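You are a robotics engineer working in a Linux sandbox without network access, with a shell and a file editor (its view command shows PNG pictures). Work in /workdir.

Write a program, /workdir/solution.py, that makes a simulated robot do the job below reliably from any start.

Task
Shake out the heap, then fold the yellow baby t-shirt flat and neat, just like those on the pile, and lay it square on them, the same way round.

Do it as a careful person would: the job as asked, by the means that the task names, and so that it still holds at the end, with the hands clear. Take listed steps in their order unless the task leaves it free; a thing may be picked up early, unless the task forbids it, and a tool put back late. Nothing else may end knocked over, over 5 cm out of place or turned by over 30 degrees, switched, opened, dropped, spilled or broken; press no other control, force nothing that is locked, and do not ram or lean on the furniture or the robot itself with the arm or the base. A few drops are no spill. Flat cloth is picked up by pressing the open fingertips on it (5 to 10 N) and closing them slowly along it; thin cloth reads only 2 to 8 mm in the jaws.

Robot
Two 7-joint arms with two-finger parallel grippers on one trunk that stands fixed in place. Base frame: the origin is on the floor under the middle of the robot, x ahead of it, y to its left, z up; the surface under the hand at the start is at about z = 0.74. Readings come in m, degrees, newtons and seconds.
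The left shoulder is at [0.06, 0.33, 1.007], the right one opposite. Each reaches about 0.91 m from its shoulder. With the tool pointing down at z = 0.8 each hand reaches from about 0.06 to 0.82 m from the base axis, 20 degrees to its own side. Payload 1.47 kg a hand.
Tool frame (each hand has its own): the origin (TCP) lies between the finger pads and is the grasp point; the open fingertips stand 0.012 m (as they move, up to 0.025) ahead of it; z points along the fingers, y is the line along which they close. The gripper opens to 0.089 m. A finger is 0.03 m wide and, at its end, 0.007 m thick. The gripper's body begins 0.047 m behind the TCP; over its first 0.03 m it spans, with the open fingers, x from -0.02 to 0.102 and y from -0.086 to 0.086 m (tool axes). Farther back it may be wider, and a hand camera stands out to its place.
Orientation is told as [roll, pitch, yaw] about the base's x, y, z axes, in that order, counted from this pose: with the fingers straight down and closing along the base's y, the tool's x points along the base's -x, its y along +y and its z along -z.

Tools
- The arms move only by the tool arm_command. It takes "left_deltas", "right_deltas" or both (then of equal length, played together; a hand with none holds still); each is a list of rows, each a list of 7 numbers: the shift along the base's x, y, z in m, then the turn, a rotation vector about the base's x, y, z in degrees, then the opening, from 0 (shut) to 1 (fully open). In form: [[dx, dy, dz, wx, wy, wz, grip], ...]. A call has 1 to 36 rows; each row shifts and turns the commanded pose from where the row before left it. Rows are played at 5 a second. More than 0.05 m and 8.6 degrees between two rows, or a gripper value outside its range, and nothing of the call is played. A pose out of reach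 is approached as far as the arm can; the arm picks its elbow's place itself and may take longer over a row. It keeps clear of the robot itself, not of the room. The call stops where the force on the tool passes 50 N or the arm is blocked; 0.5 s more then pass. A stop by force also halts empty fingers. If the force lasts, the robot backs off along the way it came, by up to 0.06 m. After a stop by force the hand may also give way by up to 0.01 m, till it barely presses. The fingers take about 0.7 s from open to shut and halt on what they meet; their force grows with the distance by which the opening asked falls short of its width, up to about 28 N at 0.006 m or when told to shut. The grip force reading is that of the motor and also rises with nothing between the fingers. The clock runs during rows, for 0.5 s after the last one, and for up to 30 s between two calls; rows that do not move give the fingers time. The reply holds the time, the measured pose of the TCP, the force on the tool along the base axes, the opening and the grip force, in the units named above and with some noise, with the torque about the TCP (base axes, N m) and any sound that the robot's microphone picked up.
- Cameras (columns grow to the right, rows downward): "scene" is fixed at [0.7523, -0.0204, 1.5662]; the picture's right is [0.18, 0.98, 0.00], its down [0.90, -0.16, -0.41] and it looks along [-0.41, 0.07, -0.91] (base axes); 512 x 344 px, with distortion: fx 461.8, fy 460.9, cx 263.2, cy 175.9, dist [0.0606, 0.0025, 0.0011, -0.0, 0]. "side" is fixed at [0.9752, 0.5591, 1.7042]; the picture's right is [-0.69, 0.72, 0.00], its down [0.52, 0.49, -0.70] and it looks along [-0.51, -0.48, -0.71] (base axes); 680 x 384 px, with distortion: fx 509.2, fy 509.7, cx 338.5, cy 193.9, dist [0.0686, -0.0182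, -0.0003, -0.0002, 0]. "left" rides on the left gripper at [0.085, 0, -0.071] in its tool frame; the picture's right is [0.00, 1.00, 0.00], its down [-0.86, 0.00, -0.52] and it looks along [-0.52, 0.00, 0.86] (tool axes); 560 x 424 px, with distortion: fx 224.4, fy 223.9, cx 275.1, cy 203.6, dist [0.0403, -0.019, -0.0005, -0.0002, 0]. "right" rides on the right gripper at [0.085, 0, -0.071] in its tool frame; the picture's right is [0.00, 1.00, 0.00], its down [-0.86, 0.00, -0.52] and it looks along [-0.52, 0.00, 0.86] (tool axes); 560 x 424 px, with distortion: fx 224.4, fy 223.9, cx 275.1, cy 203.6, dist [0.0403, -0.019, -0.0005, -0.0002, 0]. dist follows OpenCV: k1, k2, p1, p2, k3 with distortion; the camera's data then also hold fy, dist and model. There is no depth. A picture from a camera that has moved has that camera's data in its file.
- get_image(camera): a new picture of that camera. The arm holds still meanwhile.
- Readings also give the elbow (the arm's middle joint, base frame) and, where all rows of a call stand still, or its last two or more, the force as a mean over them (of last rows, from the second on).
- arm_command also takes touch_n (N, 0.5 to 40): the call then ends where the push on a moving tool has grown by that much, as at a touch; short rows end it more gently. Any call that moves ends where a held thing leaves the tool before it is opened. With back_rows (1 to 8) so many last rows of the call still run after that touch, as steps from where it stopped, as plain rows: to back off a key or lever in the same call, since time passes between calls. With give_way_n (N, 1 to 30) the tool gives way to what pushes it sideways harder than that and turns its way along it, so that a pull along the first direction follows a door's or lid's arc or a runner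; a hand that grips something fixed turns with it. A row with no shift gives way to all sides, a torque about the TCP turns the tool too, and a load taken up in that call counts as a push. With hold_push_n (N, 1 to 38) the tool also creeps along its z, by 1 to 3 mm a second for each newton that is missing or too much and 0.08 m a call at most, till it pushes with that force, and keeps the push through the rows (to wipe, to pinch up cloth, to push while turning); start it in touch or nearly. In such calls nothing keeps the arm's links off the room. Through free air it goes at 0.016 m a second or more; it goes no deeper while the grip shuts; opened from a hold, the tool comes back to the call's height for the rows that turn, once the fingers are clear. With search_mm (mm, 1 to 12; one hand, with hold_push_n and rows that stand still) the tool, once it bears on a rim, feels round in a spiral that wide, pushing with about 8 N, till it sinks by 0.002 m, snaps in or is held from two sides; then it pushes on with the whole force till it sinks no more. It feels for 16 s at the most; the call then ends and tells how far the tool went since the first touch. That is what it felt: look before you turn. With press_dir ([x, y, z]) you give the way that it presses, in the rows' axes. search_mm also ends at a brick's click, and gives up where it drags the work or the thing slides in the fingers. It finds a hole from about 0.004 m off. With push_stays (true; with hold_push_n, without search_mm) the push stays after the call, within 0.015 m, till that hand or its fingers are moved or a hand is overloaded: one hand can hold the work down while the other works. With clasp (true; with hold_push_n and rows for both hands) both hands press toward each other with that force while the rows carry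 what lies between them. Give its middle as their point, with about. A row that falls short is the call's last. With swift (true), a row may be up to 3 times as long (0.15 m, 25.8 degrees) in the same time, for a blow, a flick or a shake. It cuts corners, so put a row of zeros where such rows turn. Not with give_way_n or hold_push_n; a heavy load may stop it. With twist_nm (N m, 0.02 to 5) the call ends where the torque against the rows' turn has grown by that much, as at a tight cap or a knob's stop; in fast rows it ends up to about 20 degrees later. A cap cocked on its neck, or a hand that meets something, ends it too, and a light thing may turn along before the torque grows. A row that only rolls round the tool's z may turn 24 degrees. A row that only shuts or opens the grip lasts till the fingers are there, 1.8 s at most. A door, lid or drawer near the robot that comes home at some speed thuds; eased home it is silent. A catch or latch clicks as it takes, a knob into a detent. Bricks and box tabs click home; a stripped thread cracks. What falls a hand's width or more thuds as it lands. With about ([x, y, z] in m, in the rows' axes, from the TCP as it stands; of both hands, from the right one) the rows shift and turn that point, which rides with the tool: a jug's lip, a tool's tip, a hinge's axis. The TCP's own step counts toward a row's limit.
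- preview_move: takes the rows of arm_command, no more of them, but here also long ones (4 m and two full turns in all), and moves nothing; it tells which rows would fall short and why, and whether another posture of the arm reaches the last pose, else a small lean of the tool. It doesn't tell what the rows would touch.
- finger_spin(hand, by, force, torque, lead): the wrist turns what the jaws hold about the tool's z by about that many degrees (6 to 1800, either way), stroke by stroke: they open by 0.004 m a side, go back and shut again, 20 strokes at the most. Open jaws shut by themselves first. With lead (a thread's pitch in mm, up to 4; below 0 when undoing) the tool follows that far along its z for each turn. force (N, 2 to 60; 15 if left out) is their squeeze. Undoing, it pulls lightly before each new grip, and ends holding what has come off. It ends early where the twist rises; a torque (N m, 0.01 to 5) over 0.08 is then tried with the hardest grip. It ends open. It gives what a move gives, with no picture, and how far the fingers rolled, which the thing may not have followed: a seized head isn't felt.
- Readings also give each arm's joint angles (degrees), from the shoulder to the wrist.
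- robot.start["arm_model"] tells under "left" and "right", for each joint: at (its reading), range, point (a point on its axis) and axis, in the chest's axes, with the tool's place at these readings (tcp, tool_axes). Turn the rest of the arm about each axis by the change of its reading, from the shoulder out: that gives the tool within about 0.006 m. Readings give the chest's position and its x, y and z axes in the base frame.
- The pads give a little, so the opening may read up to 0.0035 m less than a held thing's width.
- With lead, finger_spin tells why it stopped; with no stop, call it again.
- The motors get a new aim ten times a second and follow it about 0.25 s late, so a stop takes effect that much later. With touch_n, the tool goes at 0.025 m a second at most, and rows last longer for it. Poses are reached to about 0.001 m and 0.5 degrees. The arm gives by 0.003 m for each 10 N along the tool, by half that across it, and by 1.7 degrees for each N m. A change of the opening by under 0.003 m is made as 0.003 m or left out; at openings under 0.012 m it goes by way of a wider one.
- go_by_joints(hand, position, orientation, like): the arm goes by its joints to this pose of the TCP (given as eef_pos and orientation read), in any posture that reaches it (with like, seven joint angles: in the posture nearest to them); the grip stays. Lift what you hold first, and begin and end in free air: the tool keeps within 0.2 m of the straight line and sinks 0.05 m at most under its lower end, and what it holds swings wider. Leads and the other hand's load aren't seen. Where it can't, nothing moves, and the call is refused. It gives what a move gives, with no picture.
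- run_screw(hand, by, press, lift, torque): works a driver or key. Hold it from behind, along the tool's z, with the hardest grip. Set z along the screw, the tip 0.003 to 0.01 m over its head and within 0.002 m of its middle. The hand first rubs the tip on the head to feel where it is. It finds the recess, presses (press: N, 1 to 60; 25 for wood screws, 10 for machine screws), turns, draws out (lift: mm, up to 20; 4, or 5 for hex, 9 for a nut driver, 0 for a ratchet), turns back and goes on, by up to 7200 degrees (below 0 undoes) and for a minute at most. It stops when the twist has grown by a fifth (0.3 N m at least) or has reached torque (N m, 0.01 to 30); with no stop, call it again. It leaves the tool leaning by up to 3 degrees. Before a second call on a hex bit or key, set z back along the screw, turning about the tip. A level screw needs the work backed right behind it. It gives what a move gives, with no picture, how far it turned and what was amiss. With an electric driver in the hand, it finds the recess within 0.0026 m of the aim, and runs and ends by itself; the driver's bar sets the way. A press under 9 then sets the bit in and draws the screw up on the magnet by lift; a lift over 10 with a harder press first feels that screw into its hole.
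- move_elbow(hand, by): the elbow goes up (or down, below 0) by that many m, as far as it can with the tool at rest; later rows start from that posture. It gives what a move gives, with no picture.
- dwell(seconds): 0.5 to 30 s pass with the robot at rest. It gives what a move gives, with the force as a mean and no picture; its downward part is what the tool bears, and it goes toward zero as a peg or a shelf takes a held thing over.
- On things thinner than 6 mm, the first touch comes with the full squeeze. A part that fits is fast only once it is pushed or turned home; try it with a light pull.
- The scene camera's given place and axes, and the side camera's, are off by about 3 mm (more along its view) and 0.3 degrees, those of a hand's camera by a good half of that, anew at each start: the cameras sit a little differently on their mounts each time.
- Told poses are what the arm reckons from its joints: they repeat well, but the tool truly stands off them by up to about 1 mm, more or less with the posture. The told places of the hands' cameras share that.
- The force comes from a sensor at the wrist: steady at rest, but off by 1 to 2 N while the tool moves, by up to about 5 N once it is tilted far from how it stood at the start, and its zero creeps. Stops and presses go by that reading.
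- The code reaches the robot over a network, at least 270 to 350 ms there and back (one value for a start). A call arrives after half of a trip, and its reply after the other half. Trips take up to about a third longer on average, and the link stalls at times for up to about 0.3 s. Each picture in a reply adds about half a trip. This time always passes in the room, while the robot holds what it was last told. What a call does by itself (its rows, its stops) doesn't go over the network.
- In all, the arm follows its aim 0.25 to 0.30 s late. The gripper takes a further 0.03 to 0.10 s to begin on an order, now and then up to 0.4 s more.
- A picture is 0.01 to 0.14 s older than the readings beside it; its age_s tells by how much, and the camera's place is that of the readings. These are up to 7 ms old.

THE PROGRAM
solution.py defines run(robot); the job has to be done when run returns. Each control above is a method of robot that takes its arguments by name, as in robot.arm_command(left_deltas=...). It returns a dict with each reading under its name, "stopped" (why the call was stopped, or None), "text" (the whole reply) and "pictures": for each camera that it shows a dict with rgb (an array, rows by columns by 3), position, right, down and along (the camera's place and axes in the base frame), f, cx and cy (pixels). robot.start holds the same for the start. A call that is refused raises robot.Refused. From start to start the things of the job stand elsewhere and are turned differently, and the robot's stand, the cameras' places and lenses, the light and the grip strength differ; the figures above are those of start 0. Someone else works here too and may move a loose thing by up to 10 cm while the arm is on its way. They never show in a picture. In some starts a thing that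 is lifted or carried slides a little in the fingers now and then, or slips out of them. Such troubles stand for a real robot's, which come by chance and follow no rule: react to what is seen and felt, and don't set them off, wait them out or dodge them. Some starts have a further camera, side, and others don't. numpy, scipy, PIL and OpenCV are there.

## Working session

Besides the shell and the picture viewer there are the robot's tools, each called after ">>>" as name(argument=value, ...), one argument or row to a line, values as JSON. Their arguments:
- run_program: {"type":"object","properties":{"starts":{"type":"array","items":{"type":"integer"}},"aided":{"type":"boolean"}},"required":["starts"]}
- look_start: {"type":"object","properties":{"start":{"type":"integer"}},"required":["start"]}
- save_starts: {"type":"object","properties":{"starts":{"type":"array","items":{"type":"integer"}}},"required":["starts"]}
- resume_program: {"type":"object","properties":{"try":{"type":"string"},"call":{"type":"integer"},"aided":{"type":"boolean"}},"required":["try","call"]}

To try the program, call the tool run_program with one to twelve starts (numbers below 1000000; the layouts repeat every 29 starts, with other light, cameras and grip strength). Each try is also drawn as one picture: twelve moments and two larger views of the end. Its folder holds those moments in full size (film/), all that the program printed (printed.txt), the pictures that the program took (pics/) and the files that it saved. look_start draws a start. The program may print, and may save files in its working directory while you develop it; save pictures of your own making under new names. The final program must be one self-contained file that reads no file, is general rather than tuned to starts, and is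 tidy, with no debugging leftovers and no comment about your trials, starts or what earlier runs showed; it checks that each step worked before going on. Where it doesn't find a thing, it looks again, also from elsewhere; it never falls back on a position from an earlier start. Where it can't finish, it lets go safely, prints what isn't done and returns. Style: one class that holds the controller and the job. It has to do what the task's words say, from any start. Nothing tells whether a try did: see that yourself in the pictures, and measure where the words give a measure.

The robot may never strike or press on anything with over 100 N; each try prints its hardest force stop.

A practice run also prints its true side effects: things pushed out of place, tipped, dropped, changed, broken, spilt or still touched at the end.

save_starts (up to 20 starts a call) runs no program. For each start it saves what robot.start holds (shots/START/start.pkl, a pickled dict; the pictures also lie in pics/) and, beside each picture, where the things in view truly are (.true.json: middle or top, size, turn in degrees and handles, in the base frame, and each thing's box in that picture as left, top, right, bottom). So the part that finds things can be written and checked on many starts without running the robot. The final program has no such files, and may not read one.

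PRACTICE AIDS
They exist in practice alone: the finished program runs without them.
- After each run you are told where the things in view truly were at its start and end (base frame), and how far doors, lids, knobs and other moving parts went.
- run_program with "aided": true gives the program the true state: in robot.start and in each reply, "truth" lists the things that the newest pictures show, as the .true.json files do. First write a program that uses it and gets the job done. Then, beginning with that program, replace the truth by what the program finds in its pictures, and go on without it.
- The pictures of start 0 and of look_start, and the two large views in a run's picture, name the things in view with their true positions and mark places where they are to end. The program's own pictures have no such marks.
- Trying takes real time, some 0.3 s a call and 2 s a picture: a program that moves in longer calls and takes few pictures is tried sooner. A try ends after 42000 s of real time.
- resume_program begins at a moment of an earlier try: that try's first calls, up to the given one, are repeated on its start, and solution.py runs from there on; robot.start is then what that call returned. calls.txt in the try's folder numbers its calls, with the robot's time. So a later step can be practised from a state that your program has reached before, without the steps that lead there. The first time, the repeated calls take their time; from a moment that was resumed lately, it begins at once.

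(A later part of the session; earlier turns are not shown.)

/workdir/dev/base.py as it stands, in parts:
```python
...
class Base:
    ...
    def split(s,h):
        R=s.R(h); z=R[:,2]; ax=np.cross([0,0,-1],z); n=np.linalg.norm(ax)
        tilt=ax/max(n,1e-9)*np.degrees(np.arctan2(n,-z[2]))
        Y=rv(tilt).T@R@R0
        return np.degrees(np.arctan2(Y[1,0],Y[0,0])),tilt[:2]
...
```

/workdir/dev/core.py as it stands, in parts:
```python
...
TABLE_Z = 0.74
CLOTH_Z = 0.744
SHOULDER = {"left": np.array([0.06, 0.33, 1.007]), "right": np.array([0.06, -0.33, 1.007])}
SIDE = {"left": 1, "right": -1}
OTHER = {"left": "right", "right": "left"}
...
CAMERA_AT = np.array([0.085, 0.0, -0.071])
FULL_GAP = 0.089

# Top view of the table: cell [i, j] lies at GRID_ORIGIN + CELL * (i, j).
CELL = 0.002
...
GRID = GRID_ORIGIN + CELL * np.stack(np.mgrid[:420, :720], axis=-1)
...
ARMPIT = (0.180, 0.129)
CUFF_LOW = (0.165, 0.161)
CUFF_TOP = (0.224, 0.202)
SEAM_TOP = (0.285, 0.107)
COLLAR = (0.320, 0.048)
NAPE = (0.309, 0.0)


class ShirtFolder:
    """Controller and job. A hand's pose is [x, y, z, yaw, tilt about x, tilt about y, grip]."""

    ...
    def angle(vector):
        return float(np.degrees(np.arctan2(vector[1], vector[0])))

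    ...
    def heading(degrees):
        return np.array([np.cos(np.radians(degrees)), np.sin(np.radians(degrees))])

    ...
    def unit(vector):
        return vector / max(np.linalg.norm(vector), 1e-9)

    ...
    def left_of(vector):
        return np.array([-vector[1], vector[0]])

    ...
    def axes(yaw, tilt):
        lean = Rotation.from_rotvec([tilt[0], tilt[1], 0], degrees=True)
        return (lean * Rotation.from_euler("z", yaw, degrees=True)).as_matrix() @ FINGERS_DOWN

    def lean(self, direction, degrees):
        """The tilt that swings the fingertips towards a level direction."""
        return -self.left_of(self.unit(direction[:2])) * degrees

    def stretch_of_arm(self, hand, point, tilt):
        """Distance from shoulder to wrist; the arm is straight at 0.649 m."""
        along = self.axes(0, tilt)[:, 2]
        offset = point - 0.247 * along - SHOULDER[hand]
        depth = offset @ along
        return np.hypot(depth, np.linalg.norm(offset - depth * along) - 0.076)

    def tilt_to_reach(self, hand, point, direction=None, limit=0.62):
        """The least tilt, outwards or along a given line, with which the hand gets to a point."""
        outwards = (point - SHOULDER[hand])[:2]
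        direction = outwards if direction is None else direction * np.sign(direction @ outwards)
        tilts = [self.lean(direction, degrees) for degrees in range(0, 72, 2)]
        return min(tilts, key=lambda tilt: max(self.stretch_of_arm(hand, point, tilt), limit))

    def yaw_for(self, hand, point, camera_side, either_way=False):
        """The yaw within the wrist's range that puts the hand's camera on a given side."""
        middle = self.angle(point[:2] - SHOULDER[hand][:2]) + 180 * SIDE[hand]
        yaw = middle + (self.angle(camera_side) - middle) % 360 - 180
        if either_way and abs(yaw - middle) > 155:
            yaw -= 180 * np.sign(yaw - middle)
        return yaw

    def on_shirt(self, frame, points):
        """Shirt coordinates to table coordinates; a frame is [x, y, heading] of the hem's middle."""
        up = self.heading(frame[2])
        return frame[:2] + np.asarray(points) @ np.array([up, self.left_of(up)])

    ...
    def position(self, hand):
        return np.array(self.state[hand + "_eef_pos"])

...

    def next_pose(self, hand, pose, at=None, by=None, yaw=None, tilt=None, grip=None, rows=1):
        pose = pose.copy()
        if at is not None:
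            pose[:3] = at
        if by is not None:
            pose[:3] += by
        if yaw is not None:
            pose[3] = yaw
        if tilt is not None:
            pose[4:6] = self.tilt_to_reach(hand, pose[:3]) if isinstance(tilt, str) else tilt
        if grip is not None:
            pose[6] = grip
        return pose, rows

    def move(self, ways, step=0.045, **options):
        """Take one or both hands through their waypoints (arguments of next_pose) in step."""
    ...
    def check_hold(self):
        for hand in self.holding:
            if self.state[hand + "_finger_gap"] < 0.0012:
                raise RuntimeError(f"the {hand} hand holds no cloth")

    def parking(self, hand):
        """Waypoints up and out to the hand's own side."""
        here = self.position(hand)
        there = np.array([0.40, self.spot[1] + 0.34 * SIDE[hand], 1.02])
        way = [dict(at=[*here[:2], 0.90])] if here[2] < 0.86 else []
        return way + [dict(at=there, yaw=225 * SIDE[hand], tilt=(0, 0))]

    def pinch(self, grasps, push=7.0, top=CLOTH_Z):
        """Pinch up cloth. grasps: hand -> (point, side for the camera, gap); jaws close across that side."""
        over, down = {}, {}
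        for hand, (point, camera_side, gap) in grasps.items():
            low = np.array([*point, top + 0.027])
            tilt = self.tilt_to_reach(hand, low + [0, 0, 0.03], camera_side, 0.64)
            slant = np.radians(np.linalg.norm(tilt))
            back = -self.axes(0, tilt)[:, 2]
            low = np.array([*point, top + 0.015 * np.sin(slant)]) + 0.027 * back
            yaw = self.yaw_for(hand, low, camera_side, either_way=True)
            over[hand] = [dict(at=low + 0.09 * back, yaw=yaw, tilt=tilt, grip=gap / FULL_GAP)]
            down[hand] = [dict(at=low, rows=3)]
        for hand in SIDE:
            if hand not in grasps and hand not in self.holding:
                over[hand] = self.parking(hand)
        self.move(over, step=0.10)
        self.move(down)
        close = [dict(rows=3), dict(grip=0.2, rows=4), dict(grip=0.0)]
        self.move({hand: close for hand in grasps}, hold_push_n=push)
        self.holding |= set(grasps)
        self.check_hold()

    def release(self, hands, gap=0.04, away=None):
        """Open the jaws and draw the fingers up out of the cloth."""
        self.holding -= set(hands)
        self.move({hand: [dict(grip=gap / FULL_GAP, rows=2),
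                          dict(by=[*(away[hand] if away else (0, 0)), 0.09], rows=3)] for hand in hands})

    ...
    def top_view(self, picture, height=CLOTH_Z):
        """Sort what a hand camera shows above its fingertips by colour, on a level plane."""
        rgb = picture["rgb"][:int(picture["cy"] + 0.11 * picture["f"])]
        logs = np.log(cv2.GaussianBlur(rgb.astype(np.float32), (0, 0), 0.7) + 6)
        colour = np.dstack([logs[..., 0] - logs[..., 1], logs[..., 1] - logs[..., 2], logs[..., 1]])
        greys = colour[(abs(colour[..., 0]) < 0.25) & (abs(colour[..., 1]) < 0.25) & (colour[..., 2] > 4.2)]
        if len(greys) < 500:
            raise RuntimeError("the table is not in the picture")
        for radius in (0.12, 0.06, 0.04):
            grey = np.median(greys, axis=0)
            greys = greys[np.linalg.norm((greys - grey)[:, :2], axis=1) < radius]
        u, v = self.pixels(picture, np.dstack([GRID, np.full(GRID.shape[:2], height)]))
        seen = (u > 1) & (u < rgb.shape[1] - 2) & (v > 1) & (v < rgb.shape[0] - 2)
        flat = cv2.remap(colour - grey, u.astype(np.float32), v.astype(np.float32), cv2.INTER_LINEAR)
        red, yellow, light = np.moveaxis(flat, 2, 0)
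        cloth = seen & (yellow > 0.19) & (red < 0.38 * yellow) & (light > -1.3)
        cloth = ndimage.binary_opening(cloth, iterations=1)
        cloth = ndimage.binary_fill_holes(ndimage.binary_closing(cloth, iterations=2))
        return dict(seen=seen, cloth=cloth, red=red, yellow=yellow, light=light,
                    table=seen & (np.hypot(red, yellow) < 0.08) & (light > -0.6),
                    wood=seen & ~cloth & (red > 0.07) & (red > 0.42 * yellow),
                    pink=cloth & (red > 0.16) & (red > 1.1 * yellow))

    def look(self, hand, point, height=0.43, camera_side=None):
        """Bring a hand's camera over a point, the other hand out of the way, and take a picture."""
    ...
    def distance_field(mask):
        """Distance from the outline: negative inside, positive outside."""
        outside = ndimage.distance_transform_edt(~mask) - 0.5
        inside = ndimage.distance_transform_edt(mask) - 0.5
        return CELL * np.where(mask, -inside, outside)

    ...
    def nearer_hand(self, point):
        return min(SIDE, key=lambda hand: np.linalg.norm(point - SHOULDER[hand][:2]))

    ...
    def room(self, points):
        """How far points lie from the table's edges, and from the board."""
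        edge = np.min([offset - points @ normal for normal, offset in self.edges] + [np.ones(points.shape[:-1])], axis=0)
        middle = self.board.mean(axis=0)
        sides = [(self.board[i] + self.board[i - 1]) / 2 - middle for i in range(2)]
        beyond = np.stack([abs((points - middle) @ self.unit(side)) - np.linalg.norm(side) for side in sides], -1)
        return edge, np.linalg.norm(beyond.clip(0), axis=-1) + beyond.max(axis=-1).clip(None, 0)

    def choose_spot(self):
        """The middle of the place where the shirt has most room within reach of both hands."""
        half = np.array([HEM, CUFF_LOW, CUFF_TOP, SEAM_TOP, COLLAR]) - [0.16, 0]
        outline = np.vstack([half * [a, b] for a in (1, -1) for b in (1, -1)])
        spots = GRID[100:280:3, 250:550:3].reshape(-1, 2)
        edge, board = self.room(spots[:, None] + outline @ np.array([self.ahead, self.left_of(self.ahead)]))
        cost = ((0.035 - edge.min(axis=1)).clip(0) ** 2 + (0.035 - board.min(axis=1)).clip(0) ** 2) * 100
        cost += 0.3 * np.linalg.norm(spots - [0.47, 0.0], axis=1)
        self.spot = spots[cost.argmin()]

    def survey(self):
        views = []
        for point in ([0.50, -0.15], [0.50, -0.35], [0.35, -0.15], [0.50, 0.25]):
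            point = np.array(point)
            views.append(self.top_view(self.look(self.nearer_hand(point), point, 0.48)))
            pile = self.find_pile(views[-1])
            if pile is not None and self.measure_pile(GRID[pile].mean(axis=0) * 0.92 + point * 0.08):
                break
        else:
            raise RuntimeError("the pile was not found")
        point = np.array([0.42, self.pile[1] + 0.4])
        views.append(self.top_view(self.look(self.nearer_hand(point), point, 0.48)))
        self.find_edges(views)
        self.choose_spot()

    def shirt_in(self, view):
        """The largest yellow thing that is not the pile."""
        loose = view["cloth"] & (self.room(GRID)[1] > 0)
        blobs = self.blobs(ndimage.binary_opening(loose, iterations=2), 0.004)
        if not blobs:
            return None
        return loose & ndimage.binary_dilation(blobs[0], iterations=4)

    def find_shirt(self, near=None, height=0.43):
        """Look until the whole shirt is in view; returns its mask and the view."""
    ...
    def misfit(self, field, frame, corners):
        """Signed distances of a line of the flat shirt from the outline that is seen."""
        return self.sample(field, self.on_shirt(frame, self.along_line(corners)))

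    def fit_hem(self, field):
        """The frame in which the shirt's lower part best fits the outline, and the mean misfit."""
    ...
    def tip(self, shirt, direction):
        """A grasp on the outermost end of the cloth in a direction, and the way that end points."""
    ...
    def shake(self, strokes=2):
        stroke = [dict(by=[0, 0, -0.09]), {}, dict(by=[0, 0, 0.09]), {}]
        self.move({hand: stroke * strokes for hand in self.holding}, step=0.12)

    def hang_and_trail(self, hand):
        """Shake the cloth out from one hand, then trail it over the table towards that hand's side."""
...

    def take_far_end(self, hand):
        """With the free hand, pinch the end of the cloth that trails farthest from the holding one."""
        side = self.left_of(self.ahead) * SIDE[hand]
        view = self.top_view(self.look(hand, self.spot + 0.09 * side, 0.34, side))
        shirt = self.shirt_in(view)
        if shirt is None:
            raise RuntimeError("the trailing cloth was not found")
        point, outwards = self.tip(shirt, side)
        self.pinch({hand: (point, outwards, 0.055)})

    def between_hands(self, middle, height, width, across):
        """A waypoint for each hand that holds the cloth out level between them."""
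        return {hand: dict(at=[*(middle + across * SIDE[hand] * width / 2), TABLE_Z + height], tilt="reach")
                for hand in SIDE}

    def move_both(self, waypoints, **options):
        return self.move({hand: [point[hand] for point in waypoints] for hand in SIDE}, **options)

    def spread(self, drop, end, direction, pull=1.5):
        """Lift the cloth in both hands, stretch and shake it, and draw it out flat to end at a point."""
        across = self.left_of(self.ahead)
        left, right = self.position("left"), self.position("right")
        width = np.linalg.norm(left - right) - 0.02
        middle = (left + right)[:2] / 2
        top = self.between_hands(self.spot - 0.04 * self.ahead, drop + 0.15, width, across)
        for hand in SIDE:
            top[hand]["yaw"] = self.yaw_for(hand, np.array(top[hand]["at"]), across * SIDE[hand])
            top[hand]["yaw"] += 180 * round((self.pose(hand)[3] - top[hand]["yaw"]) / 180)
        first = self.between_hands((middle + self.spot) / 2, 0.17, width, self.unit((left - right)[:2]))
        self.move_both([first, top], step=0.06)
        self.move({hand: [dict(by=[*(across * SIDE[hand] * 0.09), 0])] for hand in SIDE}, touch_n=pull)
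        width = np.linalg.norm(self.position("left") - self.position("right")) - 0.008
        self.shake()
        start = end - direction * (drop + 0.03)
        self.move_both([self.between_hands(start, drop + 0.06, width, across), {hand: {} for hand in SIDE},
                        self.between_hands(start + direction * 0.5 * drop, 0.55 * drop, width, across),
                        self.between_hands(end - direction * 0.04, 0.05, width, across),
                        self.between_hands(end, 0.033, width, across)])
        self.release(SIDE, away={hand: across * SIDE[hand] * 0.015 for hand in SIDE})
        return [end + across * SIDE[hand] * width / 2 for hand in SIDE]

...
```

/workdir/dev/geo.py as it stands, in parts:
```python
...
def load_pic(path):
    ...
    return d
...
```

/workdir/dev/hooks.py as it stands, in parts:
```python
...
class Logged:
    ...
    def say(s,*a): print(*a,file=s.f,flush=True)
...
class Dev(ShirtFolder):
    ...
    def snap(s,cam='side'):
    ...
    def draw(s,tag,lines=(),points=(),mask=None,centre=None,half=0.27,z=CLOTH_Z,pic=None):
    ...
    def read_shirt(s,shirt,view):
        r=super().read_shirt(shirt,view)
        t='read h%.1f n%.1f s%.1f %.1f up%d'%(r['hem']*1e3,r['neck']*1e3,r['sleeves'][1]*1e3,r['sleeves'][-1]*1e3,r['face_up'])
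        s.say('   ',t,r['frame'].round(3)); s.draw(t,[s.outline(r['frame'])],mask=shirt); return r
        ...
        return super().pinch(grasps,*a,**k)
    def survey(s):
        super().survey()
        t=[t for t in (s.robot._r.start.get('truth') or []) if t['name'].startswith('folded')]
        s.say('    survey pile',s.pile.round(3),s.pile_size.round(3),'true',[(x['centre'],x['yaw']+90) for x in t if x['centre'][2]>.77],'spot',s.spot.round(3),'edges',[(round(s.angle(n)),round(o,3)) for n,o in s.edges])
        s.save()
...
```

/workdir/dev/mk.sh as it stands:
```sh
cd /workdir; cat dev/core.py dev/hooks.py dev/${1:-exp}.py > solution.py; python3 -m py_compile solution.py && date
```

View /workdir/viz/a.jpg

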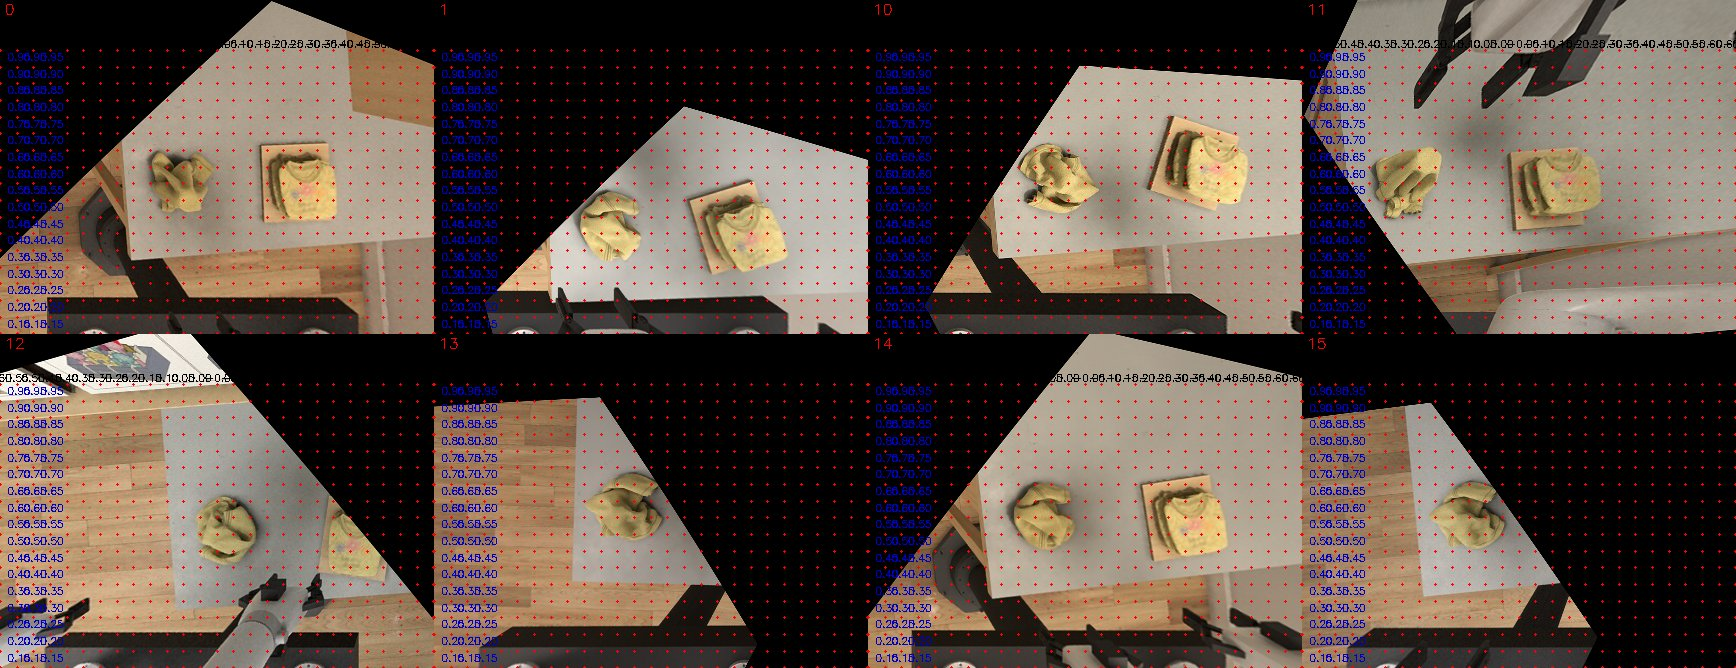

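```bash
cd /workdir; cp dev/core.py dev/core_008.py; python3 - <<'EOF'
import re
s=open('dev/core.py').read()

s=s.replace('''NAPE = (0.309, 0.0)
''','''NAPE = (0.309, 0.0)
MIDDLE = (0.16, 0.0)
HEM_GRASP = (0.020, 0.112)
CUFF_GRASP = (0.217, 0.185)
''')
s=s.replace('''FULL_GAP = 0.089
''','''FULL_GAP = 0.089
FINGERTIP = 0.025
''')
s=s.replace('''    def next_pose(self, hand, pose, at=None, by=None, yaw=None, tilt=None, grip=None, rows=1):
        pose = pose.copy()
        if at is not None:
            pose[:3] = at
''','''    def fingertips(self, hand):
        pose = self.pose(hand)
        return pose[:3] + FINGERTIP * self.axes(0, pose[4:6])[:, 2]

    def next_pose(self, hand, pose, at=None, tips=None, by=None, yaw=None, tilt=None, grip=None, rows=1):
        pose = pose.copy()
        if at is not None or tips is not None:
            pose[:3] = tips if at is None else at
''')
s=s.replace('''        if grip is not None:
            pose[6] = grip
        return pose, rows''','''        if tips is not None:
            pose[:3] -= FINGERTIP * self.axes(0, pose[4:6])[:, 2]
        if grip is not None:
            pose[6] = grip
        return pose, rows''')

a=s.index('    def pinch(self'); b=s.index('    def release(self')
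s=s[:a]+'''    def pinch(self, grasps, push=7.0, top=CLOTH_Z, drift=None):
        """Pinch up cloth. grasps: hand -> (point, side for the camera, gap); jaws close across that side."""
        over, down, close = {}, {}, {}
        for hand, (point, camera_side, gap) in grasps.items():
            tilt = self.tilt_to_reach(hand, np.array([*point, top + 0.057]), camera_side, 0.64)
            back = -self.axes(0, tilt)[:, 2]
            low = np.array([*point, top + 0.015 * np.linalg.norm(back[:2])]) + 0.027 * back
            yaw = self.yaw_for(hand, low, camera_side, either_way=True)
            over[hand] = [dict(at=low + 0.07 * back, yaw=yaw, tilt=tilt, grip=gap / FULL_GAP)]
            down[hand] = [dict(at=low, rows=3)]
            shift = [0, 0, 0] if drift is None else [*(drift * gap / 2), 0]
            close[hand] = [dict(rows=3), dict(grip=min(0.2, 0.6 * gap / FULL_GAP), by=shift, rows=4), dict(grip=0.0)]
        for hand in SIDE:
            if hand not in grasps and hand not in self.holding:
                over[hand] = self.parking(hand)
        self.move(over, step=0.10)
        self.move(down)
        self.move(close, hold_push_n=push)
        self.holding |= set(grasps)
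        self.check_hold()

'''+s[b:]

a=s.index('    def choose_spot(self'); b=s.index('    def survey(self')
s=s[:a]+'''    def choose_spot(self):
        """The middle of the place, between the table's edge and the board, where the shirt has most room."""
        across = self.left_of(self.ahead)
        depth = max([0.52] + [0.225 - offset for normal, offset in self.edges if normal @ self.ahead < -0.9])
        spots = depth * self.ahead + np.arange(-0.3, 0.3, 0.005)[:, None] * across
        area = np.array([a * self.ahead + b * across for a in np.linspace(-0.15, 0.15, 7)
                         for b in np.linspace(-0.18, 0.18, 9)])
        edge, board = self.room(spots[:, None] + area)
        clearance = np.minimum(edge.min(axis=1) + 0.015, board.min(axis=1)).clip(None, 0.05)
        self.spot = spots[(clearance - 0.1 * abs(spots[:, 1])).argmax()]

'''+s[b:]
s=s.replace("point = np.array([0.42, self.pile[1] + 0.4])","point = np.array([0.39, self.pile[1] + 0.4])")

a=s.index('    def take_far_end(self')
s=s[:a]+'''    def take_far_end(self, hand):
        """With the free hand, pinch the end of the cloth that trails farthest from the holding one."""
        side = self.left_of(self.ahead) * SIDE[hand]
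        for offset in (0.07, -0.03):
            shirt = self.shirt_in(self.top_view(self.look(hand, self.spot + offset * side, 0.34, side)))
            if shirt is not None:
                return self.pinch({hand: (*self.tip(shirt, side), 0.055)})
        raise RuntimeError("the trailing cloth was not found")

    def between_hands(self, middle, height, width, across):
        """A waypoint for each hand that holds the cloth out level between them."""
        return {hand: dict(at=[*(middle + across * SIDE[hand] * width / 2), TABLE_Z + height], tilt="reach")
                for hand in SIDE}

    def move_both(self, waypoints, **options):
        return self.move({hand: [point[hand] for point in waypoints] for hand in SIDE}, **options)

    def spread(self, drop, end, direction, widest=0.45):
        """Lift the cloth in both hands, stretch and shake it, and draw it out flat to end at a point."""
        across = self.left_of(direction) * np.sign(direction @ self.ahead)
        left, right = self.position("left"), self.position("right")
        width = min(np.linalg.norm(left - right), widest) - 0.02
        top = self.between_hands(self.spot - 0.04 * self.ahead, min(drop + 0.15, 0.48), width, across)
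        for hand in SIDE:
            top[hand]["yaw"] = self.yaw_for(hand, np.array(top[hand]["at"]), across * SIDE[hand])
            top[hand]["yaw"] += 180 * round((self.pose(hand)[3] - top[hand]["yaw"]) / 180)
        first = self.between_hands(((left + right)[:2] / 2 + self.spot) / 2, 0.17, width, self.unit((left - right)[:2]))
        self.move_both([first, top], step=0.06)
        stretch = min(0.09, (widest - width) / 2 + 0.004)
        self.move({hand: [dict(by=[*(across * SIDE[hand] * stretch), 0])] for hand in SIDE}, touch_n=1.8)
        width = np.linalg.norm(self.position("left") - self.position("right")) - 0.008
        self.shake()
        start = end - direction * (drop + 0.02)
        self.move_both([self.between_hands(start, drop + 0.05, width, across), {hand: {} for hand in SIDE},
                        self.between_hands(start + direction * 0.5 * drop, 0.55 * drop, width, across),
                        self.between_hands(end - direction * 0.04, 0.05, width, across),
                        self.between_hands(end, 0.033, width, across)])
        self.release(SIDE, away={hand: across * SIDE[hand] * 0.015 for hand in SIDE})

    def pair(self, first, second):
        """Give each of two grasps to the hand on its side."""
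        if (first[0] - second[0]) @ self.left_of(self.ahead) < 0:
            first, second = second, first
        return {"left": first, "right": second}

    def strain(self, grasps):
        """How far the arms have to stretch for these grasps."""
        return max(self.stretch_of_arm(hand, np.array([*grasp[0], CLOTH_Z + 0.03]), (0, 0))
                   for hand, grasp in grasps.items())

    def spread_by_ends(self):
        self.spread(0.25, self.spot - 0.14 * self.ahead, -self.ahead)

    def shake_out(self, shirt, turn):
        """From any heap, get hold of two far ends of the shirt and spread it by them."""
        points = GRID[shirt]
        outermost = points[np.linalg.norm(points - points.mean(axis=0), axis=1).argmax()]
        point, outwards = self.tip(shirt, self.heading(self.angle(outermost - points.mean(axis=0)) + turn))
        hand = self.nearer_hand(point)
        self.pinch({hand: (point, outwards, 0.055)})
        self.hang_and_trail(hand)
        self.take_far_end(OTHER[hand])
        self.release([hand], gap=0.07)
        self.hang_and_trail(OTHER[hand])
        self.take_far_end(hand)
        self.spread_by_ends()

    def spread_by_sleeves(self, shirt):
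        """A shirt spread by a sleeve and a hem corner shows its other sleeve far from the first."""
        points, across = GRID[shirt], self.left_of(self.ahead)
        ends = points[[(points @ across).argmin(), (points @ across).argmax()]]
        beyond = points[(points - ends.mean(axis=0)) @ self.ahead > 0.13]
        if len(beyond) == 0:
            raise RuntimeError("no second sleeve shows")
        spans = beyond[:, None] - ends
        span = spans.reshape(-1, 2)[np.linalg.norm(spans, axis=2).argmax()]
        self.pinch(self.pair(*[(*self.tip(shirt, self.unit(span) * sign), 0.055) for sign in (1, -1)]))
        self.spread_by_ends()

    def side_grasps(self, seen, side):
        """The grasps on the hem corner and the cuff of one side, wherever that sleeve ends."""
        frame = seen["frame"]
        up = self.heading(frame[2])
        hem = (self.on_shirt(frame, np.multiply(HEM_GRASP, [1, side])), -up, 0.045)
        if seen["sleeves"][side] < 0.007:
            return hem, (self.on_shirt(frame, np.multiply(CUFF_GRASP, [1, side])), up, 0.045)
        return hem, (*self.tip(seen["shirt"], self.unit(self.left_of(up) * side + 0.2 * up)), 0.05)

    def spread_by_side(self, seen, turn_over):
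        """Spread the shirt by a cuff and a hem corner, so that it lies across the table with its sleeves out."""
        up = self.heading(seen["frame"][2])
        options = []
        for side in (1, -1):
            hem, cuff = self.side_grasps(seen, side)
            grasps = self.pair(hem, cuff)
            if abs(up @ self.ahead) > 0.7:
                near, far = sorted((hem, cuff), key=lambda grasp: grasp[0] @ self.ahead)
                hand = "left" if side * up @ self.ahead > 0 else "right"
                grasps = {hand: near, OTHER[hand]: far}
            options.append((self.strain(grasps), side, grasps, 1 if grasps["left"] is cuff else -1))
        _, side, grasps, collar = min(options, key=lambda option: option[0])
        self.pinch(grasps)
        side = -side if turn_over else side
        frame = np.array([*(self.spot - self.left_of(self.ahead) * collar * MIDDLE[0]), self.angle(self.ahead) + 90 * collar])
        hem, cuff = self.on_shirt(frame, np.multiply([HEM_GRASP, CUFF_GRASP], [1, side]))
        self.spread(0.36, (hem + cuff) / 2, self.left_of(self.unit(cuff - hem)) * side, np.linalg.norm(cuff - hem))

    def read_shirt(self, shirt, view):
        """Fit the flat shirt to what is seen and tell which of its parts lie as they should."""
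        field = self.distance_field(shirt)
        frame, hem = self.fit_hem(field)
        top = [SEAM_TOP, COLLAR, NAPE]
        neck = np.mean([abs(self.misfit(field, frame, np.array(top) * [1, side])).mean() for side in (1, -1)])
        sleeve = [ARMPIT, CUFF_LOW, CUFF_TOP, SEAM_TOP]
        sleeves = {side: abs(self.misfit(field, frame, np.array(sleeve) * [1, side])).mean() for side in (1, -1)}
        return dict(frame=frame, hem=hem, neck=neck, sleeves=sleeves, field=field, shirt=shirt,
                    print_up=(view["pink"] & view["cloth"] & ndimage.binary_dilation(shirt, iterations=5)).sum() * CELL ** 2 > 4e-5)

    def lay_flat(self, tries=7):
        """Work on the shirt until it lies flat and face down across the table; returns its reading."""
        stage = 0
        for attempt in range(tries):
            shirt, view = self.find_shirt()
            seen = self.read_shirt(shirt, view)
            open_body = seen["hem"] < 0.006 and seen["neck"] < 0.02
            across = abs(self.heading(seen["frame"][2]) @ self.ahead) < 0.5
            if open_body and across and not seen["print_up"] and max(seen["sleeves"].values()) < 0.012:
                return seen
            try:
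                if (open_body or seen["hem"] < 0.0045) and stage < 5:
                    stage = max(stage + 1, 3)
                    self.spread_by_side(seen, seen["print_up"] == (seen["neck"] < 0.04))
                elif stage == 1:
                    stage = 2
                    self.spread_by_sleeves(shirt)
                else:
                    stage = 0
                    self.shake_out(shirt, 70 * attempt)
                    stage = 1
            except RuntimeError as mishap:
                self.let_go(mishap)
        raise RuntimeError("the shirt could not be laid flat")

    def let_go(self, reason):
        """After a mishap: put down whatever is still held and clear the hands."""
        print("Letting go:", reason)
        held = [hand for hand in self.holding if self.state[hand + "_finger_gap"] > 0.0012]
        self.holding = set()
        if held:
            self.move({hand: [dict(at=[*self.position(hand)[:2], min(self.position(hand)[2], TABLE_Z + 0.1)])] for hand in held})
        self.move({hand: [dict(grip=0.6, rows=2), dict(by=[0, 0, 0.08 * (self.position(hand)[2] < 0.95)])] for hand in SIDE})

    # ----------------------------------------------------------------- folding

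    def swing_over(self, landings, top, slant, arch=0.8, gap=0.025):
        """Carry pinched edges in an arc to their landing points, lay them down and let go."""
        ways, leave = {}, {}
        for hand, landing in landings.items():
            start, first_tilt = self.fingertips(hand), self.pose(hand)[4:6]
            travel = landing - start[:2]
            end = np.array([*landing, top])
            tilts = [self.tilt_to_reach(hand, end + [0, 0, 0.06], self.left_of(travel), 0.64) + self.lean(-travel, degrees)
                     for degrees in range(slant, -1, -5)]
            tilt = min(tilts, key=lambda tilt: max(self.stretch_of_arm(hand, end - 0.08 * self.axes(0, tilt)[:, 2], tilt), 0.635))
            ways[hand] = []
            for share in np.linspace(0, 1, 9)[1:]:
                tips = start + (end - start) * (1 - np.cos(np.pi * share)) / 2
                tips[2] += max(arch * np.linalg.norm(travel) / 2, 0.02) * np.sin(np.pi * share)
                ways[hand].append(dict(tips=tips, tilt=first_tilt + (tilt - first_tilt) * share))
            leave[hand] = [dict(grip=gap / FULL_GAP, rows=2), dict(by=[*(0.02 * self.unit(travel)), 0.02], rows=2),
                           dict(by=[0, 0, 0.06], rows=2)]
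        self.move(ways, step=0.03)
        self.holding -= set(landings)
        self.move(leave)

    def fold_side(self, frame, side, line=0.075, hem_v=0.118, hem_gap=0.035, drift=True, slant=30):
        """Fold one side and its sleeve in over the back."""
        up = self.heading(frame[2])
        inwards = -self.left_of(up) * side
        points = [(0.02, hem_v), (CUFF_GRASP[0], 0.19)]
        grasps = self.pair(*[(self.on_shirt(frame, (u, v * side)), way, gap)
                             for (u, v), way, gap in zip(points, (-up, up), (hem_gap, 0.045))])
        self.pinch(grasps, drift=inwards if drift else None)
        landings = {}
        for hand, (point, _, gap) in grasps.items():
            held = -(point - frame[:2]) @ inwards - gap / 2
            landings[hand] = frame[:2] + up * ((point - frame[:2]) @ up) - inwards * (2 * line - held)
        self.swing_over(landings, CLOTH_Z + 0.012, slant)

    def fold_in_half(self, frame, collar_over=True, line=0.15, gap=0.04):
        up = self.heading(frame[2])
        u = 0.30 if collar_over else 0.008
        point = self.on_shirt(frame, (u, 0))
        inwards = -up if collar_over else up
        hand = self.nearer_hand(point)
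        self.pinch({hand: (point, self.left_of(up) * np.sign(self.left_of(up) @ self.ahead), gap)}, drift=inwards)
        held = u + gap / 2 * (inwards @ up)
        self.swing_over({hand: self.on_shirt(frame, (2 * line - held, 0))}, CLOTH_Z + 0.02, 30)

    def carry_to_pile(self, fold, up, flip, gap=0.06, inset=0.015):
        """Pinch the folded edge (its middle at fold, the packet lying along up) and draw the packet onto the pile."""
        hand = self.nearer_hand(self.pile[:2])
        way = self.heading(self.pile[2])
        turn = (self.pile[2] - self.angle(up) + 180 * flip + 180) % 360 - 180
        point = fold + inset * up
        end = self.pile[:2] - way * (self.pile_size[0] / 2 - 0.005)
        sides = [self.left_of(up) * sign for sign in (1, -1)]
        middle = self.angle(end - SHOULDER[hand][:2]) + 180 * SIDE[hand]
        side = min(sides, key=lambda side: max(abs(self.yaw_for(hand, point, side) + turn - middle),
                                               abs(self.yaw_for(hand, point, side) - self.angle(point - SHOULDER[hand][:2]) - 180 * SIDE[hand])))
        self.pinch({hand: (point, side, gap)}, top=CLOTH_Z + 0.01, drift=up * 0.5)
        yaw, top = self.pose(hand)[3] + turn, TABLE_Z + 0.049
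        here = self.fingertips(hand)
        self.move({hand: [dict(tips=[*(here[:2] + 0.05 * up), TABLE_Z + 0.11], rows=4),
                          dict(tips=[*(here[:2] + 0.13 * up), TABLE_Z + 0.18], tilt="reach", rows=4),
                          dict(by=[0, 0, 0.07], rows=2),
                          dict(tips=[*(end + 0.18 * way), top + 0.20], yaw=yaw, tilt="reach"), dict(rows=2)]}, step=0.03)
        self.move({hand: [dict(tips=[*(end + 0.17 * way), top + 0.165], tilt="reach", rows=2),
                          dict(tips=[*(end + 0.07 * way), top + 0.11], tilt=self.lean(way, 20), rows=5),
                          dict(tips=[*(end + 0.02 * way), top + 0.05], tilt=self.lean(way, 35), rows=3),
                          dict(tips=[*end, top + 0.018], tilt=self.lean(way, 45), rows=3)]}, step=0.03)
        self.holding = set()
        self.move({hand: [dict(grip=0.04 / FULL_GAP, rows=3), dict(by=[*(-0.04 * way), 0.02], rows=3), dict(by=[0, 0, 0.08], rows=2)]})
'''
open('dev/core.py','w').write(s)
EOF
cat > dev/exp.py <<'EOF'
def run(robot):
    j=Dev(robot); n=int(os.getcwd().split('start')[-1].split('_')[0].split('/')[0])
    k={0:0,1:1,2:2,3:3,5:4,9:5,10:6,11:7,12:8,13:9,19:10,22:11}.get(n,0)
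    var=[dict(hem_v=0.118,hem_gap=0.035,drift=True,slant=30),dict(hem_v=0.122,hem_gap=0.028,drift=True,slant=45),dict(hem_v=0.115,hem_gap=0.045,drift=False,slant=15)][k%3]
    collar=(k//3)%2==0
    j.say('variant',var,collar)
    def show(tag,p=None,h=0.33):
        p=j.spot if p is None else p
        pic=j.look(j.nearer_hand(p),p,h); j.draw(tag,centre=p,half=0.2,z=0.755 if tag!='end' else 0.8); return pic
    try:
        j.survey()
        seen=j.lay_flat(5)
        f=seen['frame']
        for side in (1,-1):
            j.fold_side(f,side,**var); show('side')
        j.fold_in_half(f,collar); show('half'); j.snap('side')
        up=j.heading(f[2])*(-1 if collar else 1)
        j.carry_to_pile(j.on_shirt(f,(0.15,0))-0.004*up,up,not collar)
        show('end',j.pile[:2])
    except Exception as e:
        j.say(traceback.format_exc()); print('ERR',e)
EOF
python3 - <<'EOF'
s=open('/workdir/dev/hooks.py').read()
s=s.replace("r['face_up']","r['print_up']")
s=s.replace("    def survey(s):","    def let_go(s,reason):\n        s.say('    LETGO',reason); return super().let_go(reason)\n    def survey(s):")
open('/workdir/dev/hooks.py','w').write(s)
EOF
sh dev/mk.sh; python3 - <<'EOF'
import sys,pickle,glob,numpy as np
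sys.path.insert(0,'/workdir/dev')
from core import *
for f in sorted(glob.glob('/workdir/runs/008*/survey.pkl')):
    j=ShirtFolder.__new__(ShirtFolder); j.__dict__.update(pickle.load(open(f,'rb'))); j.choose_spot()
    print(f.split('/')[3],j.spot.round(3),np.round(j.room(j.spot),3))
EOF
```

```text
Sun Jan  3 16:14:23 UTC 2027
008_start0 [0.564 0.034] [0.191 0.207]
008_start1 [0.52 0.05] [0.203 0.209]
008_start10 [0.574 0.01 ] [0.218 0.236]
008_start11 [0.545 0.213] [0.225 0.236]
008_start12 [ 0.531 -0.124] [0.206 0.252]
008_start13 [ 0.584 -0.01 ] [0.19  0.209]
008_start19 [0.562 0.069] [0.188 0.199]
008_start2 [0.557 0.037] [0.2  0.24]
008_start22 [0.518 0.124] [0.248 0.245]
008_start3 [0.517 0.056] [0.182 0.201]
008_start5 [ 0.551 -0.025] [0.216 0.296]
008_start9 [0.556 0.019] [0.211 0.218]
```

```bash
cd /workdir; python3 - <<'EOF'
s=open('dev/core.py').read()
s=s.replace("[*(drift * gap / 2), 0]","[*(drift * (gap - 0.012) / 2), 0]")
s=s.replace("dict(grip=min(0.2, 0.6 * gap / FULL_GAP), by=shift, rows=4)","dict(grip=0.016 / FULL_GAP, by=shift, rows=4)")
open('dev/core.py','w').write(s)
EOF
cat > dev/fake.py <<'EOF'
# dry run of the motion code against a fake robot, to catch slips of the pen
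import sys,pickle,numpy as np,os
os.makedirs('/tmp/fake_start1',exist_ok=True); os.chdir('/tmp/fake_start1')
sys.path.insert(0,'/workdir/dev')
from core import *
class Fake:
    class Refused(Exception): pass
    def __init__(s):
        s.start=pickle.load(open('/workdir/shots/1/start.pkl','rb')); s.st={k:v for k,v in s.start.items() if k!='pictures'}; s.st['stopped']=None; s.worst=0
    def arm_command(s,**k):
        lim=(0.15,25.8) if k.get('swift') else (0.05,8.6)
        for h in SIDE:
            for r in k.get(h+'_deltas',[]):
                assert np.linalg.norm(r[:3])<=lim[0] and np.linalg.norm(r[3:6])<=lim[1],r
                s.st[h+'_eef_pos']=np.add(s.st[h+'_eef_pos'],r[:3])
                s.st[h+'_orientation']=(Rotation.from_rotvec(r[3:6],degrees=True)*Rotation.from_euler('xyz',s.st[h+'_orientation'],degrees=True)).as_euler('xyz',degrees=True)
                s.st[h+'_finger_gap']=max(0.004,r[6]*FULL_GAP)
        if s.verbose: print(*['%s %s %s'%(h[0],np.round(s.st[h+'_eef_pos'],3),np.round(s.st[h+'_orientation'])) for h in SIDE if h+'_deltas' in k],len(k.get('left_deltas',k.get('right_deltas'))))
        return dict(s.st)
    verbose=True
def job(run):
    j=ShirtFolder(Fake()); j.__dict__.update(pickle.load(open('/workdir/runs/%s/survey.pkl'%run,'rb'))); j.choose_spot(); return j
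EOF
cat > dev/t3.py <<'EOF'
from fake import *
from geo import load_pic
import glob
j=job('008_start10')
for f in sorted(glob.glob('/workdir/runs/008_start10/pics/0*png')): 
    if '035' in f or '045' in f:
        v=j.top_view(load_pic(f)); sh=j.shirt_in(v); seen=j.read_shirt(sh,v); print(f,seen['hem'],seen['neck'],seen['print_up'])
        if '035' in f: j.spread_by_sleeves(sh)
        else: j.spread_by_side(seen,False)
fr=np.array([*(j.spot+[0,0.16]),-90])
for s in(1,-1): print('side'); j.fold_side(fr,s)
print('half'); j.fold_in_half(fr)
print('carry'); j.carry_to_pile(j.on_shirt(fr,(0.15,0)),np.array([0,1.]),False)
EOF
ls runs/008_start10/pics; cd dev; python3 t3.py
```

```text
000_left.json
000_left.png
000_right.json
000_right.png
000_scene.json
000_scene.png
000_side.json
000_side.png
002_right.json
002_right.png
005_right.json
005_right.png
007_left.json
007_left.png
010_right.json
010_right.png
022_right.json
022_right.png
034_left.json
034_left.png
048_right.json
048_right.png
062_right.json
062_right.png
076_right.json
076_right.png
078_right.json
078_right.png
091_right.json
091_right.png
side
l [0.692 0.15  0.841] [  0.   0. -90.] r [ 0.764 -0.109  0.828] [  0. -40.  90.] 16
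l [0.692 0.15  0.771] [  0.   0. -90.] r [ 0.764 -0.064  0.774] [  0. -40.  90.] 3
l [0.681 0.15  0.771] [  0.   0. -90.] r [ 0.748 -0.064  0.774] [  0. -40.  90.] 8
l [0.611 0.15  0.778] [ 30.   0. -90.] r [ 0.544 -0.047  0.778] [-30.   0.  90.] 16
l [0.591 0.15  0.858] [ 30.   0. -90.] r [ 0.524 -0.047  0.858] [-30.   0.  90.] 6
side
l [0.456 0.15  0.841] [  0.  -0. -90.] r [ 0.384 -0.047  0.841] [-0.  0. 90.] 2
l [0.456 0.15  0.771] [  0.   0. -90.] r [ 0.384 -0.047  0.771] [-0.  0. 90.] 3
l [0.468 0.15  0.771] [  0.   0. -90.] r [ 0.401 -0.047  0.771] [-0.  0. 90.] 8
l [0.537 0.15  0.778] [-30.   0. -90.] r [ 0.598 -0.047  0.78 ] [15. -0. 90.] 16
l [0.557 0.15  0.858] [-30.   0. -90.] r [ 0.618 -0.047  0.86 ] [15. -0. 90.] 6
half
l [0.4  0.35 1.02] [  -0.   -0. -135.] r [ 0.574 -0.13   0.841] [  0.   0. 180.] 10
r [ 0.574 -0.13   0.771] [  0.   0. 180.] 3
r [ 0.574 -0.116  0.771] [  0.   0. 180.] 8
r [0.574 0.15  0.789] [  0.   0. 180.] 16
r [0.574 0.17  0.869] [  0.   0. 180.] 6
carry
l [0.4  0.35 1.02] [   0.    0. -135.] r [0.574 0.035 0.851] [  0.   0. 180.] 2
r [0.574 0.035 0.781] [  0.   0. 180.] 3
r [0.574 0.047 0.781] [  0.   0. 180.] 8
r [ 0.707 -0.389  1.014] [ 0.  0. 72.] 33
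r [ 0.519 -0.328  0.825] [-45.   0.  72.] 13
r [ 0.481 -0.316  0.925] [-45.   0.  72.] 8
```

```bash
cd /workdir; python3 - <<'EOF'
s=open('dev/core.py').read()
s=s.replace('''        hand = self.nearer_hand(point)
        self.pinch({hand: (point, self.left_of(up) * np.sign''','''        hand = self.nearer_hand(point + 0.23 * inwards)
        self.pinch({hand: (point, self.left_of(up) * np.sign''')
open('dev/core.py','w').write(s)
EOF
cd dev; sed -i "s/'035'/'048'/g; s/'045'/'062'/g" t3.py; python3 t3.py | head -22; cd ..; sh dev/mk.sh
```

```text
/workdir/runs/008_start10/pics/048_right.png 0.008308065912082893 0.10520580148841321 True
l [0.422 0.155 0.841] [  0.   0. -63.] r [ 0.63  -0.116  0.841] [ -0.   0. 133.] 15
l [0.422 0.155 0.771] [  0.   0. -63.] r [ 0.63  -0.116  0.771] [ -0.   0. 133.] 3
l [0.422 0.155 0.771] [  0.   0. -63.] r [ 0.63  -0.116  0.771] [ -0.   0. 133.] 8
l [0.52  0.167 1.14 ] [  0.   0. -85.] r [ 0.548 -0.154  1.14 ] [ 0. -0. 95.] 8
l [0.514 0.235 1.14 ] [  0.   0. -85.] r [ 0.554 -0.222  1.14 ] [ 0. -0. 95.] 2
l [0.514 0.235 1.14 ] [  0.   0. -85.] r [ 0.554 -0.222  1.14 ] [ 0. -0. 95.] 8
l [0.415 0.222 0.773] [  0.   0. -85.] r [ 0.454 -0.226  0.773] [-0.  0. 95.] 16
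l [0.414 0.237 0.863] [  0.   0. -85.] r [ 0.455 -0.241  0.863] [-0.  0. 95.] 5
/workdir/runs/008_start10/pics/062_right.png 0.0016321060370769224 0.07957434594746438 False
l [0.414 0.148 0.841] [ -0.  -0. -72.] r [0.616 0.105 0.841] [  -0.    0. -174.] 5
l [0.414 0.148 0.771] [ -0.  -0. -72.] r [0.616 0.105 0.771] [  -0.    0. -174.] 3
l [0.414 0.148 0.771] [ -0.  -0. -72.] r [0.616 0.105 0.771] [  -0.    0. -174.] 8
l [0.559 0.097 1.22 ] [  10.   -2. -105.] r [ 0.51  -0.083  1.22 ] [   3.    3. -105.] 10
l [0.563 0.112 1.22 ] [  10.   -2. -105.] r [ 0.505 -0.099  1.22 ] [   3.    3. -105.] 1
l [0.563 0.112 1.22 ] [  10.   -2. -105.] r [ 0.505 -0.099  1.22 ] [   3.    3. -105.] 8
l [0.753 0.083 0.773] [  10.   -1. -105.] r [ 0.698 -0.12   0.773] [  -0.    0. -105.] 20
l [0.757 0.097 0.863] [  10.   -1. -105.] r [ 0.694 -0.134  0.863] [  -0.    0. -105.] 5
side
l [0.692 0.15  0.841] [ -0.   0. -90.] r [ 0.764 -0.109  0.828] [ -0. -40.  90.] 11
l [0.692 0.15  0.771] [ -0.   0. -90.] r [ 0.764 -0.064  0.774] [ -0. -40.  90.] 3
l [0.681 0.15  0.771] [ -0.   0. -90.] r [ 0.748 -0.064  0.774] [ -0. -40.  90.] 8
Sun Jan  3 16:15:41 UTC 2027
```

```bash
cd /workdir; python3 - <<'EOF'
s=open('dev/core.py').read()
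s=s.replace('''        for hand in SIDE:
            top[hand]["yaw"] = self.yaw_for(hand, np.array(top[hand]["at"]), across * SIDE[hand])
            top[hand]["yaw"] += 180 * round((self.pose(hand)[3] - top[hand]["yaw"]) / 180)
''','''        turn = (self.angle(across) - self.angle(left - right) + 180) % 360 - 180
        for hand in SIDE:
            yaw = self.yaw_for(hand, np.array(top[hand]["at"]), across * SIDE[hand])
            top[hand]["yaw"] = yaw + 180 * SIDE[hand] * ((self.pose(hand)[3] + turn - yaw) * SIDE[hand] < -135) * -1
''')
s=s.replace('''            top[hand]["yaw"] = yaw + 180 * SIDE[hand] * ((self.pose(hand)[3] + turn - yaw) * SIDE[hand] < -135) * -1
''','''            twisted = (yaw - self.pose(hand)[3] - turn) * SIDE[hand] > 135
            top[hand]["yaw"] = yaw - 180 * SIDE[hand] * twisted
''')
s=s.replace('''        cloth = ndimage.binary_opening(cloth, iterations=1)
        cloth = ndimage.binary_fill_holes(ndimage.binary_closing(cloth, iterations=2))
''','''        cloth = ndimage.binary_opening(cloth, iterations=1)
        pink = seen & (red > 0.16) & (red > 1.1 * yellow) & ndimage.binary_dilation(cloth, iterations=12)
        cloth = ndimage.binary_fill_holes(ndimage.binary_closing(cloth | pink, iterations=2))
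''')
s=s.replace("pink=cloth & (red > 0.16) & (red > 1.1 * yellow))","pink=pink)")
s=s.replace('''print_up=(view["pink"] & view["cloth"] & ndimage.binary_dilation(shirt, iterations=5)).sum() * CELL ** 2 > 4e-5)''','''print_up=(view["pink"] & shirt).sum() * CELL ** 2 > 6e-5)''')
open('dev/core.py','w').write(s)
EOF
cat > dev/t4.py <<'EOF'
from fake import *
from geo import load_pic
import glob
for run in ['008_start%d'%k for k in (1,2,5,10,11,13,22,9)]:
    j=job(run); out=[]
    for f in sorted(glob.glob('/workdir/runs/%s/pics/0*png'%run))[8:]:
        try: v=j.top_view(load_pic(f))
        except Exception as e: continue
        sh=j.shirt_in(v)
        if sh is None: continue
        out.append('%s:%d/%d'%(f[-13:-10].strip('/'),(v['pink']&sh).sum(),(v['pink']&~sh&(j.room(GRID)[1]>0.03)).sum()))
    print(run,*out)
EOF
cd dev; python3 t4.py; python3 t3.py | sed -n 10,18p; cd ..; sh dev/mk.sh
```

```text
008_start1 01:0/0 024:0/0 03:0/0 05:281/0 06:173/0 07:0/0 09:0/0
008_start2 021:0/0 03:0/0 048:263/0 061:160/0 075:0/0 088:0/0
008_start5 02:0/0 034:0/0 049:0/0 063:255/0 065:256/0 079:256/0 081:265/0 092:0/0
008_start10 022:0/0 03:0/0 048:234/0 062:161/0 076:0/0 078:0/0 091:0/0
008_start11 021:0/0 03:0/0 04:155/0 06:0/0 06:0/0 07:0/0
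008_start13 02:0/0 034:0/0 048:0/0 062:242/0 064:245/0 078:249/0 080:247/0 09:0/0
008_start22 021:0/0 03:0/0 04:161/0 06:0/0 07:0/0
008_start9 021:0/0 03:0/0 048:252/0 061:0/0 064:0/0 078:0/0 08:0/0 090:0/0
/workdir/runs/008_start10/pics/062_right.png 0.0016321060370769224 0.07724454875845262 True
l [0.414 0.148 0.841] [ -0.  -0. -72.] r [0.616 0.105 0.841] [  -0.    0. -174.] 5
l [0.414 0.148 0.771] [ -0.  -0. -72.] r [0.616 0.105 0.771] [  -0.    0. -174.] 3
l [0.414 0.148 0.771] [ -0.  -0. -72.] r [0.616 0.105 0.771] [  -0.    0. -174.] 8
l [0.559 0.097 1.22 ] [  10.   -2. -105.] r [ 0.51  -0.083  1.22 ] [-3. -3. 75.] 10
l [0.563 0.112 1.22 ] [  10.   -2. -105.] r [ 0.505 -0.099  1.22 ] [-3. -3. 75.] 1
l [0.563 0.112 1.22 ] [  10.   -2. -105.] r [ 0.505 -0.099  1.22 ] [-3. -3. 75.] 8
l [0.753 0.083 0.773] [  10.   -1. -105.] r [ 0.698 -0.12   0.773] [ 0.  0. 75.] 20
l [0.757 0.097 0.863] [  10.   -1. -105.] r [ 0.694 -0.134  0.863] [ 0.  0. 75.] 5
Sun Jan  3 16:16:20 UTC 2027
```

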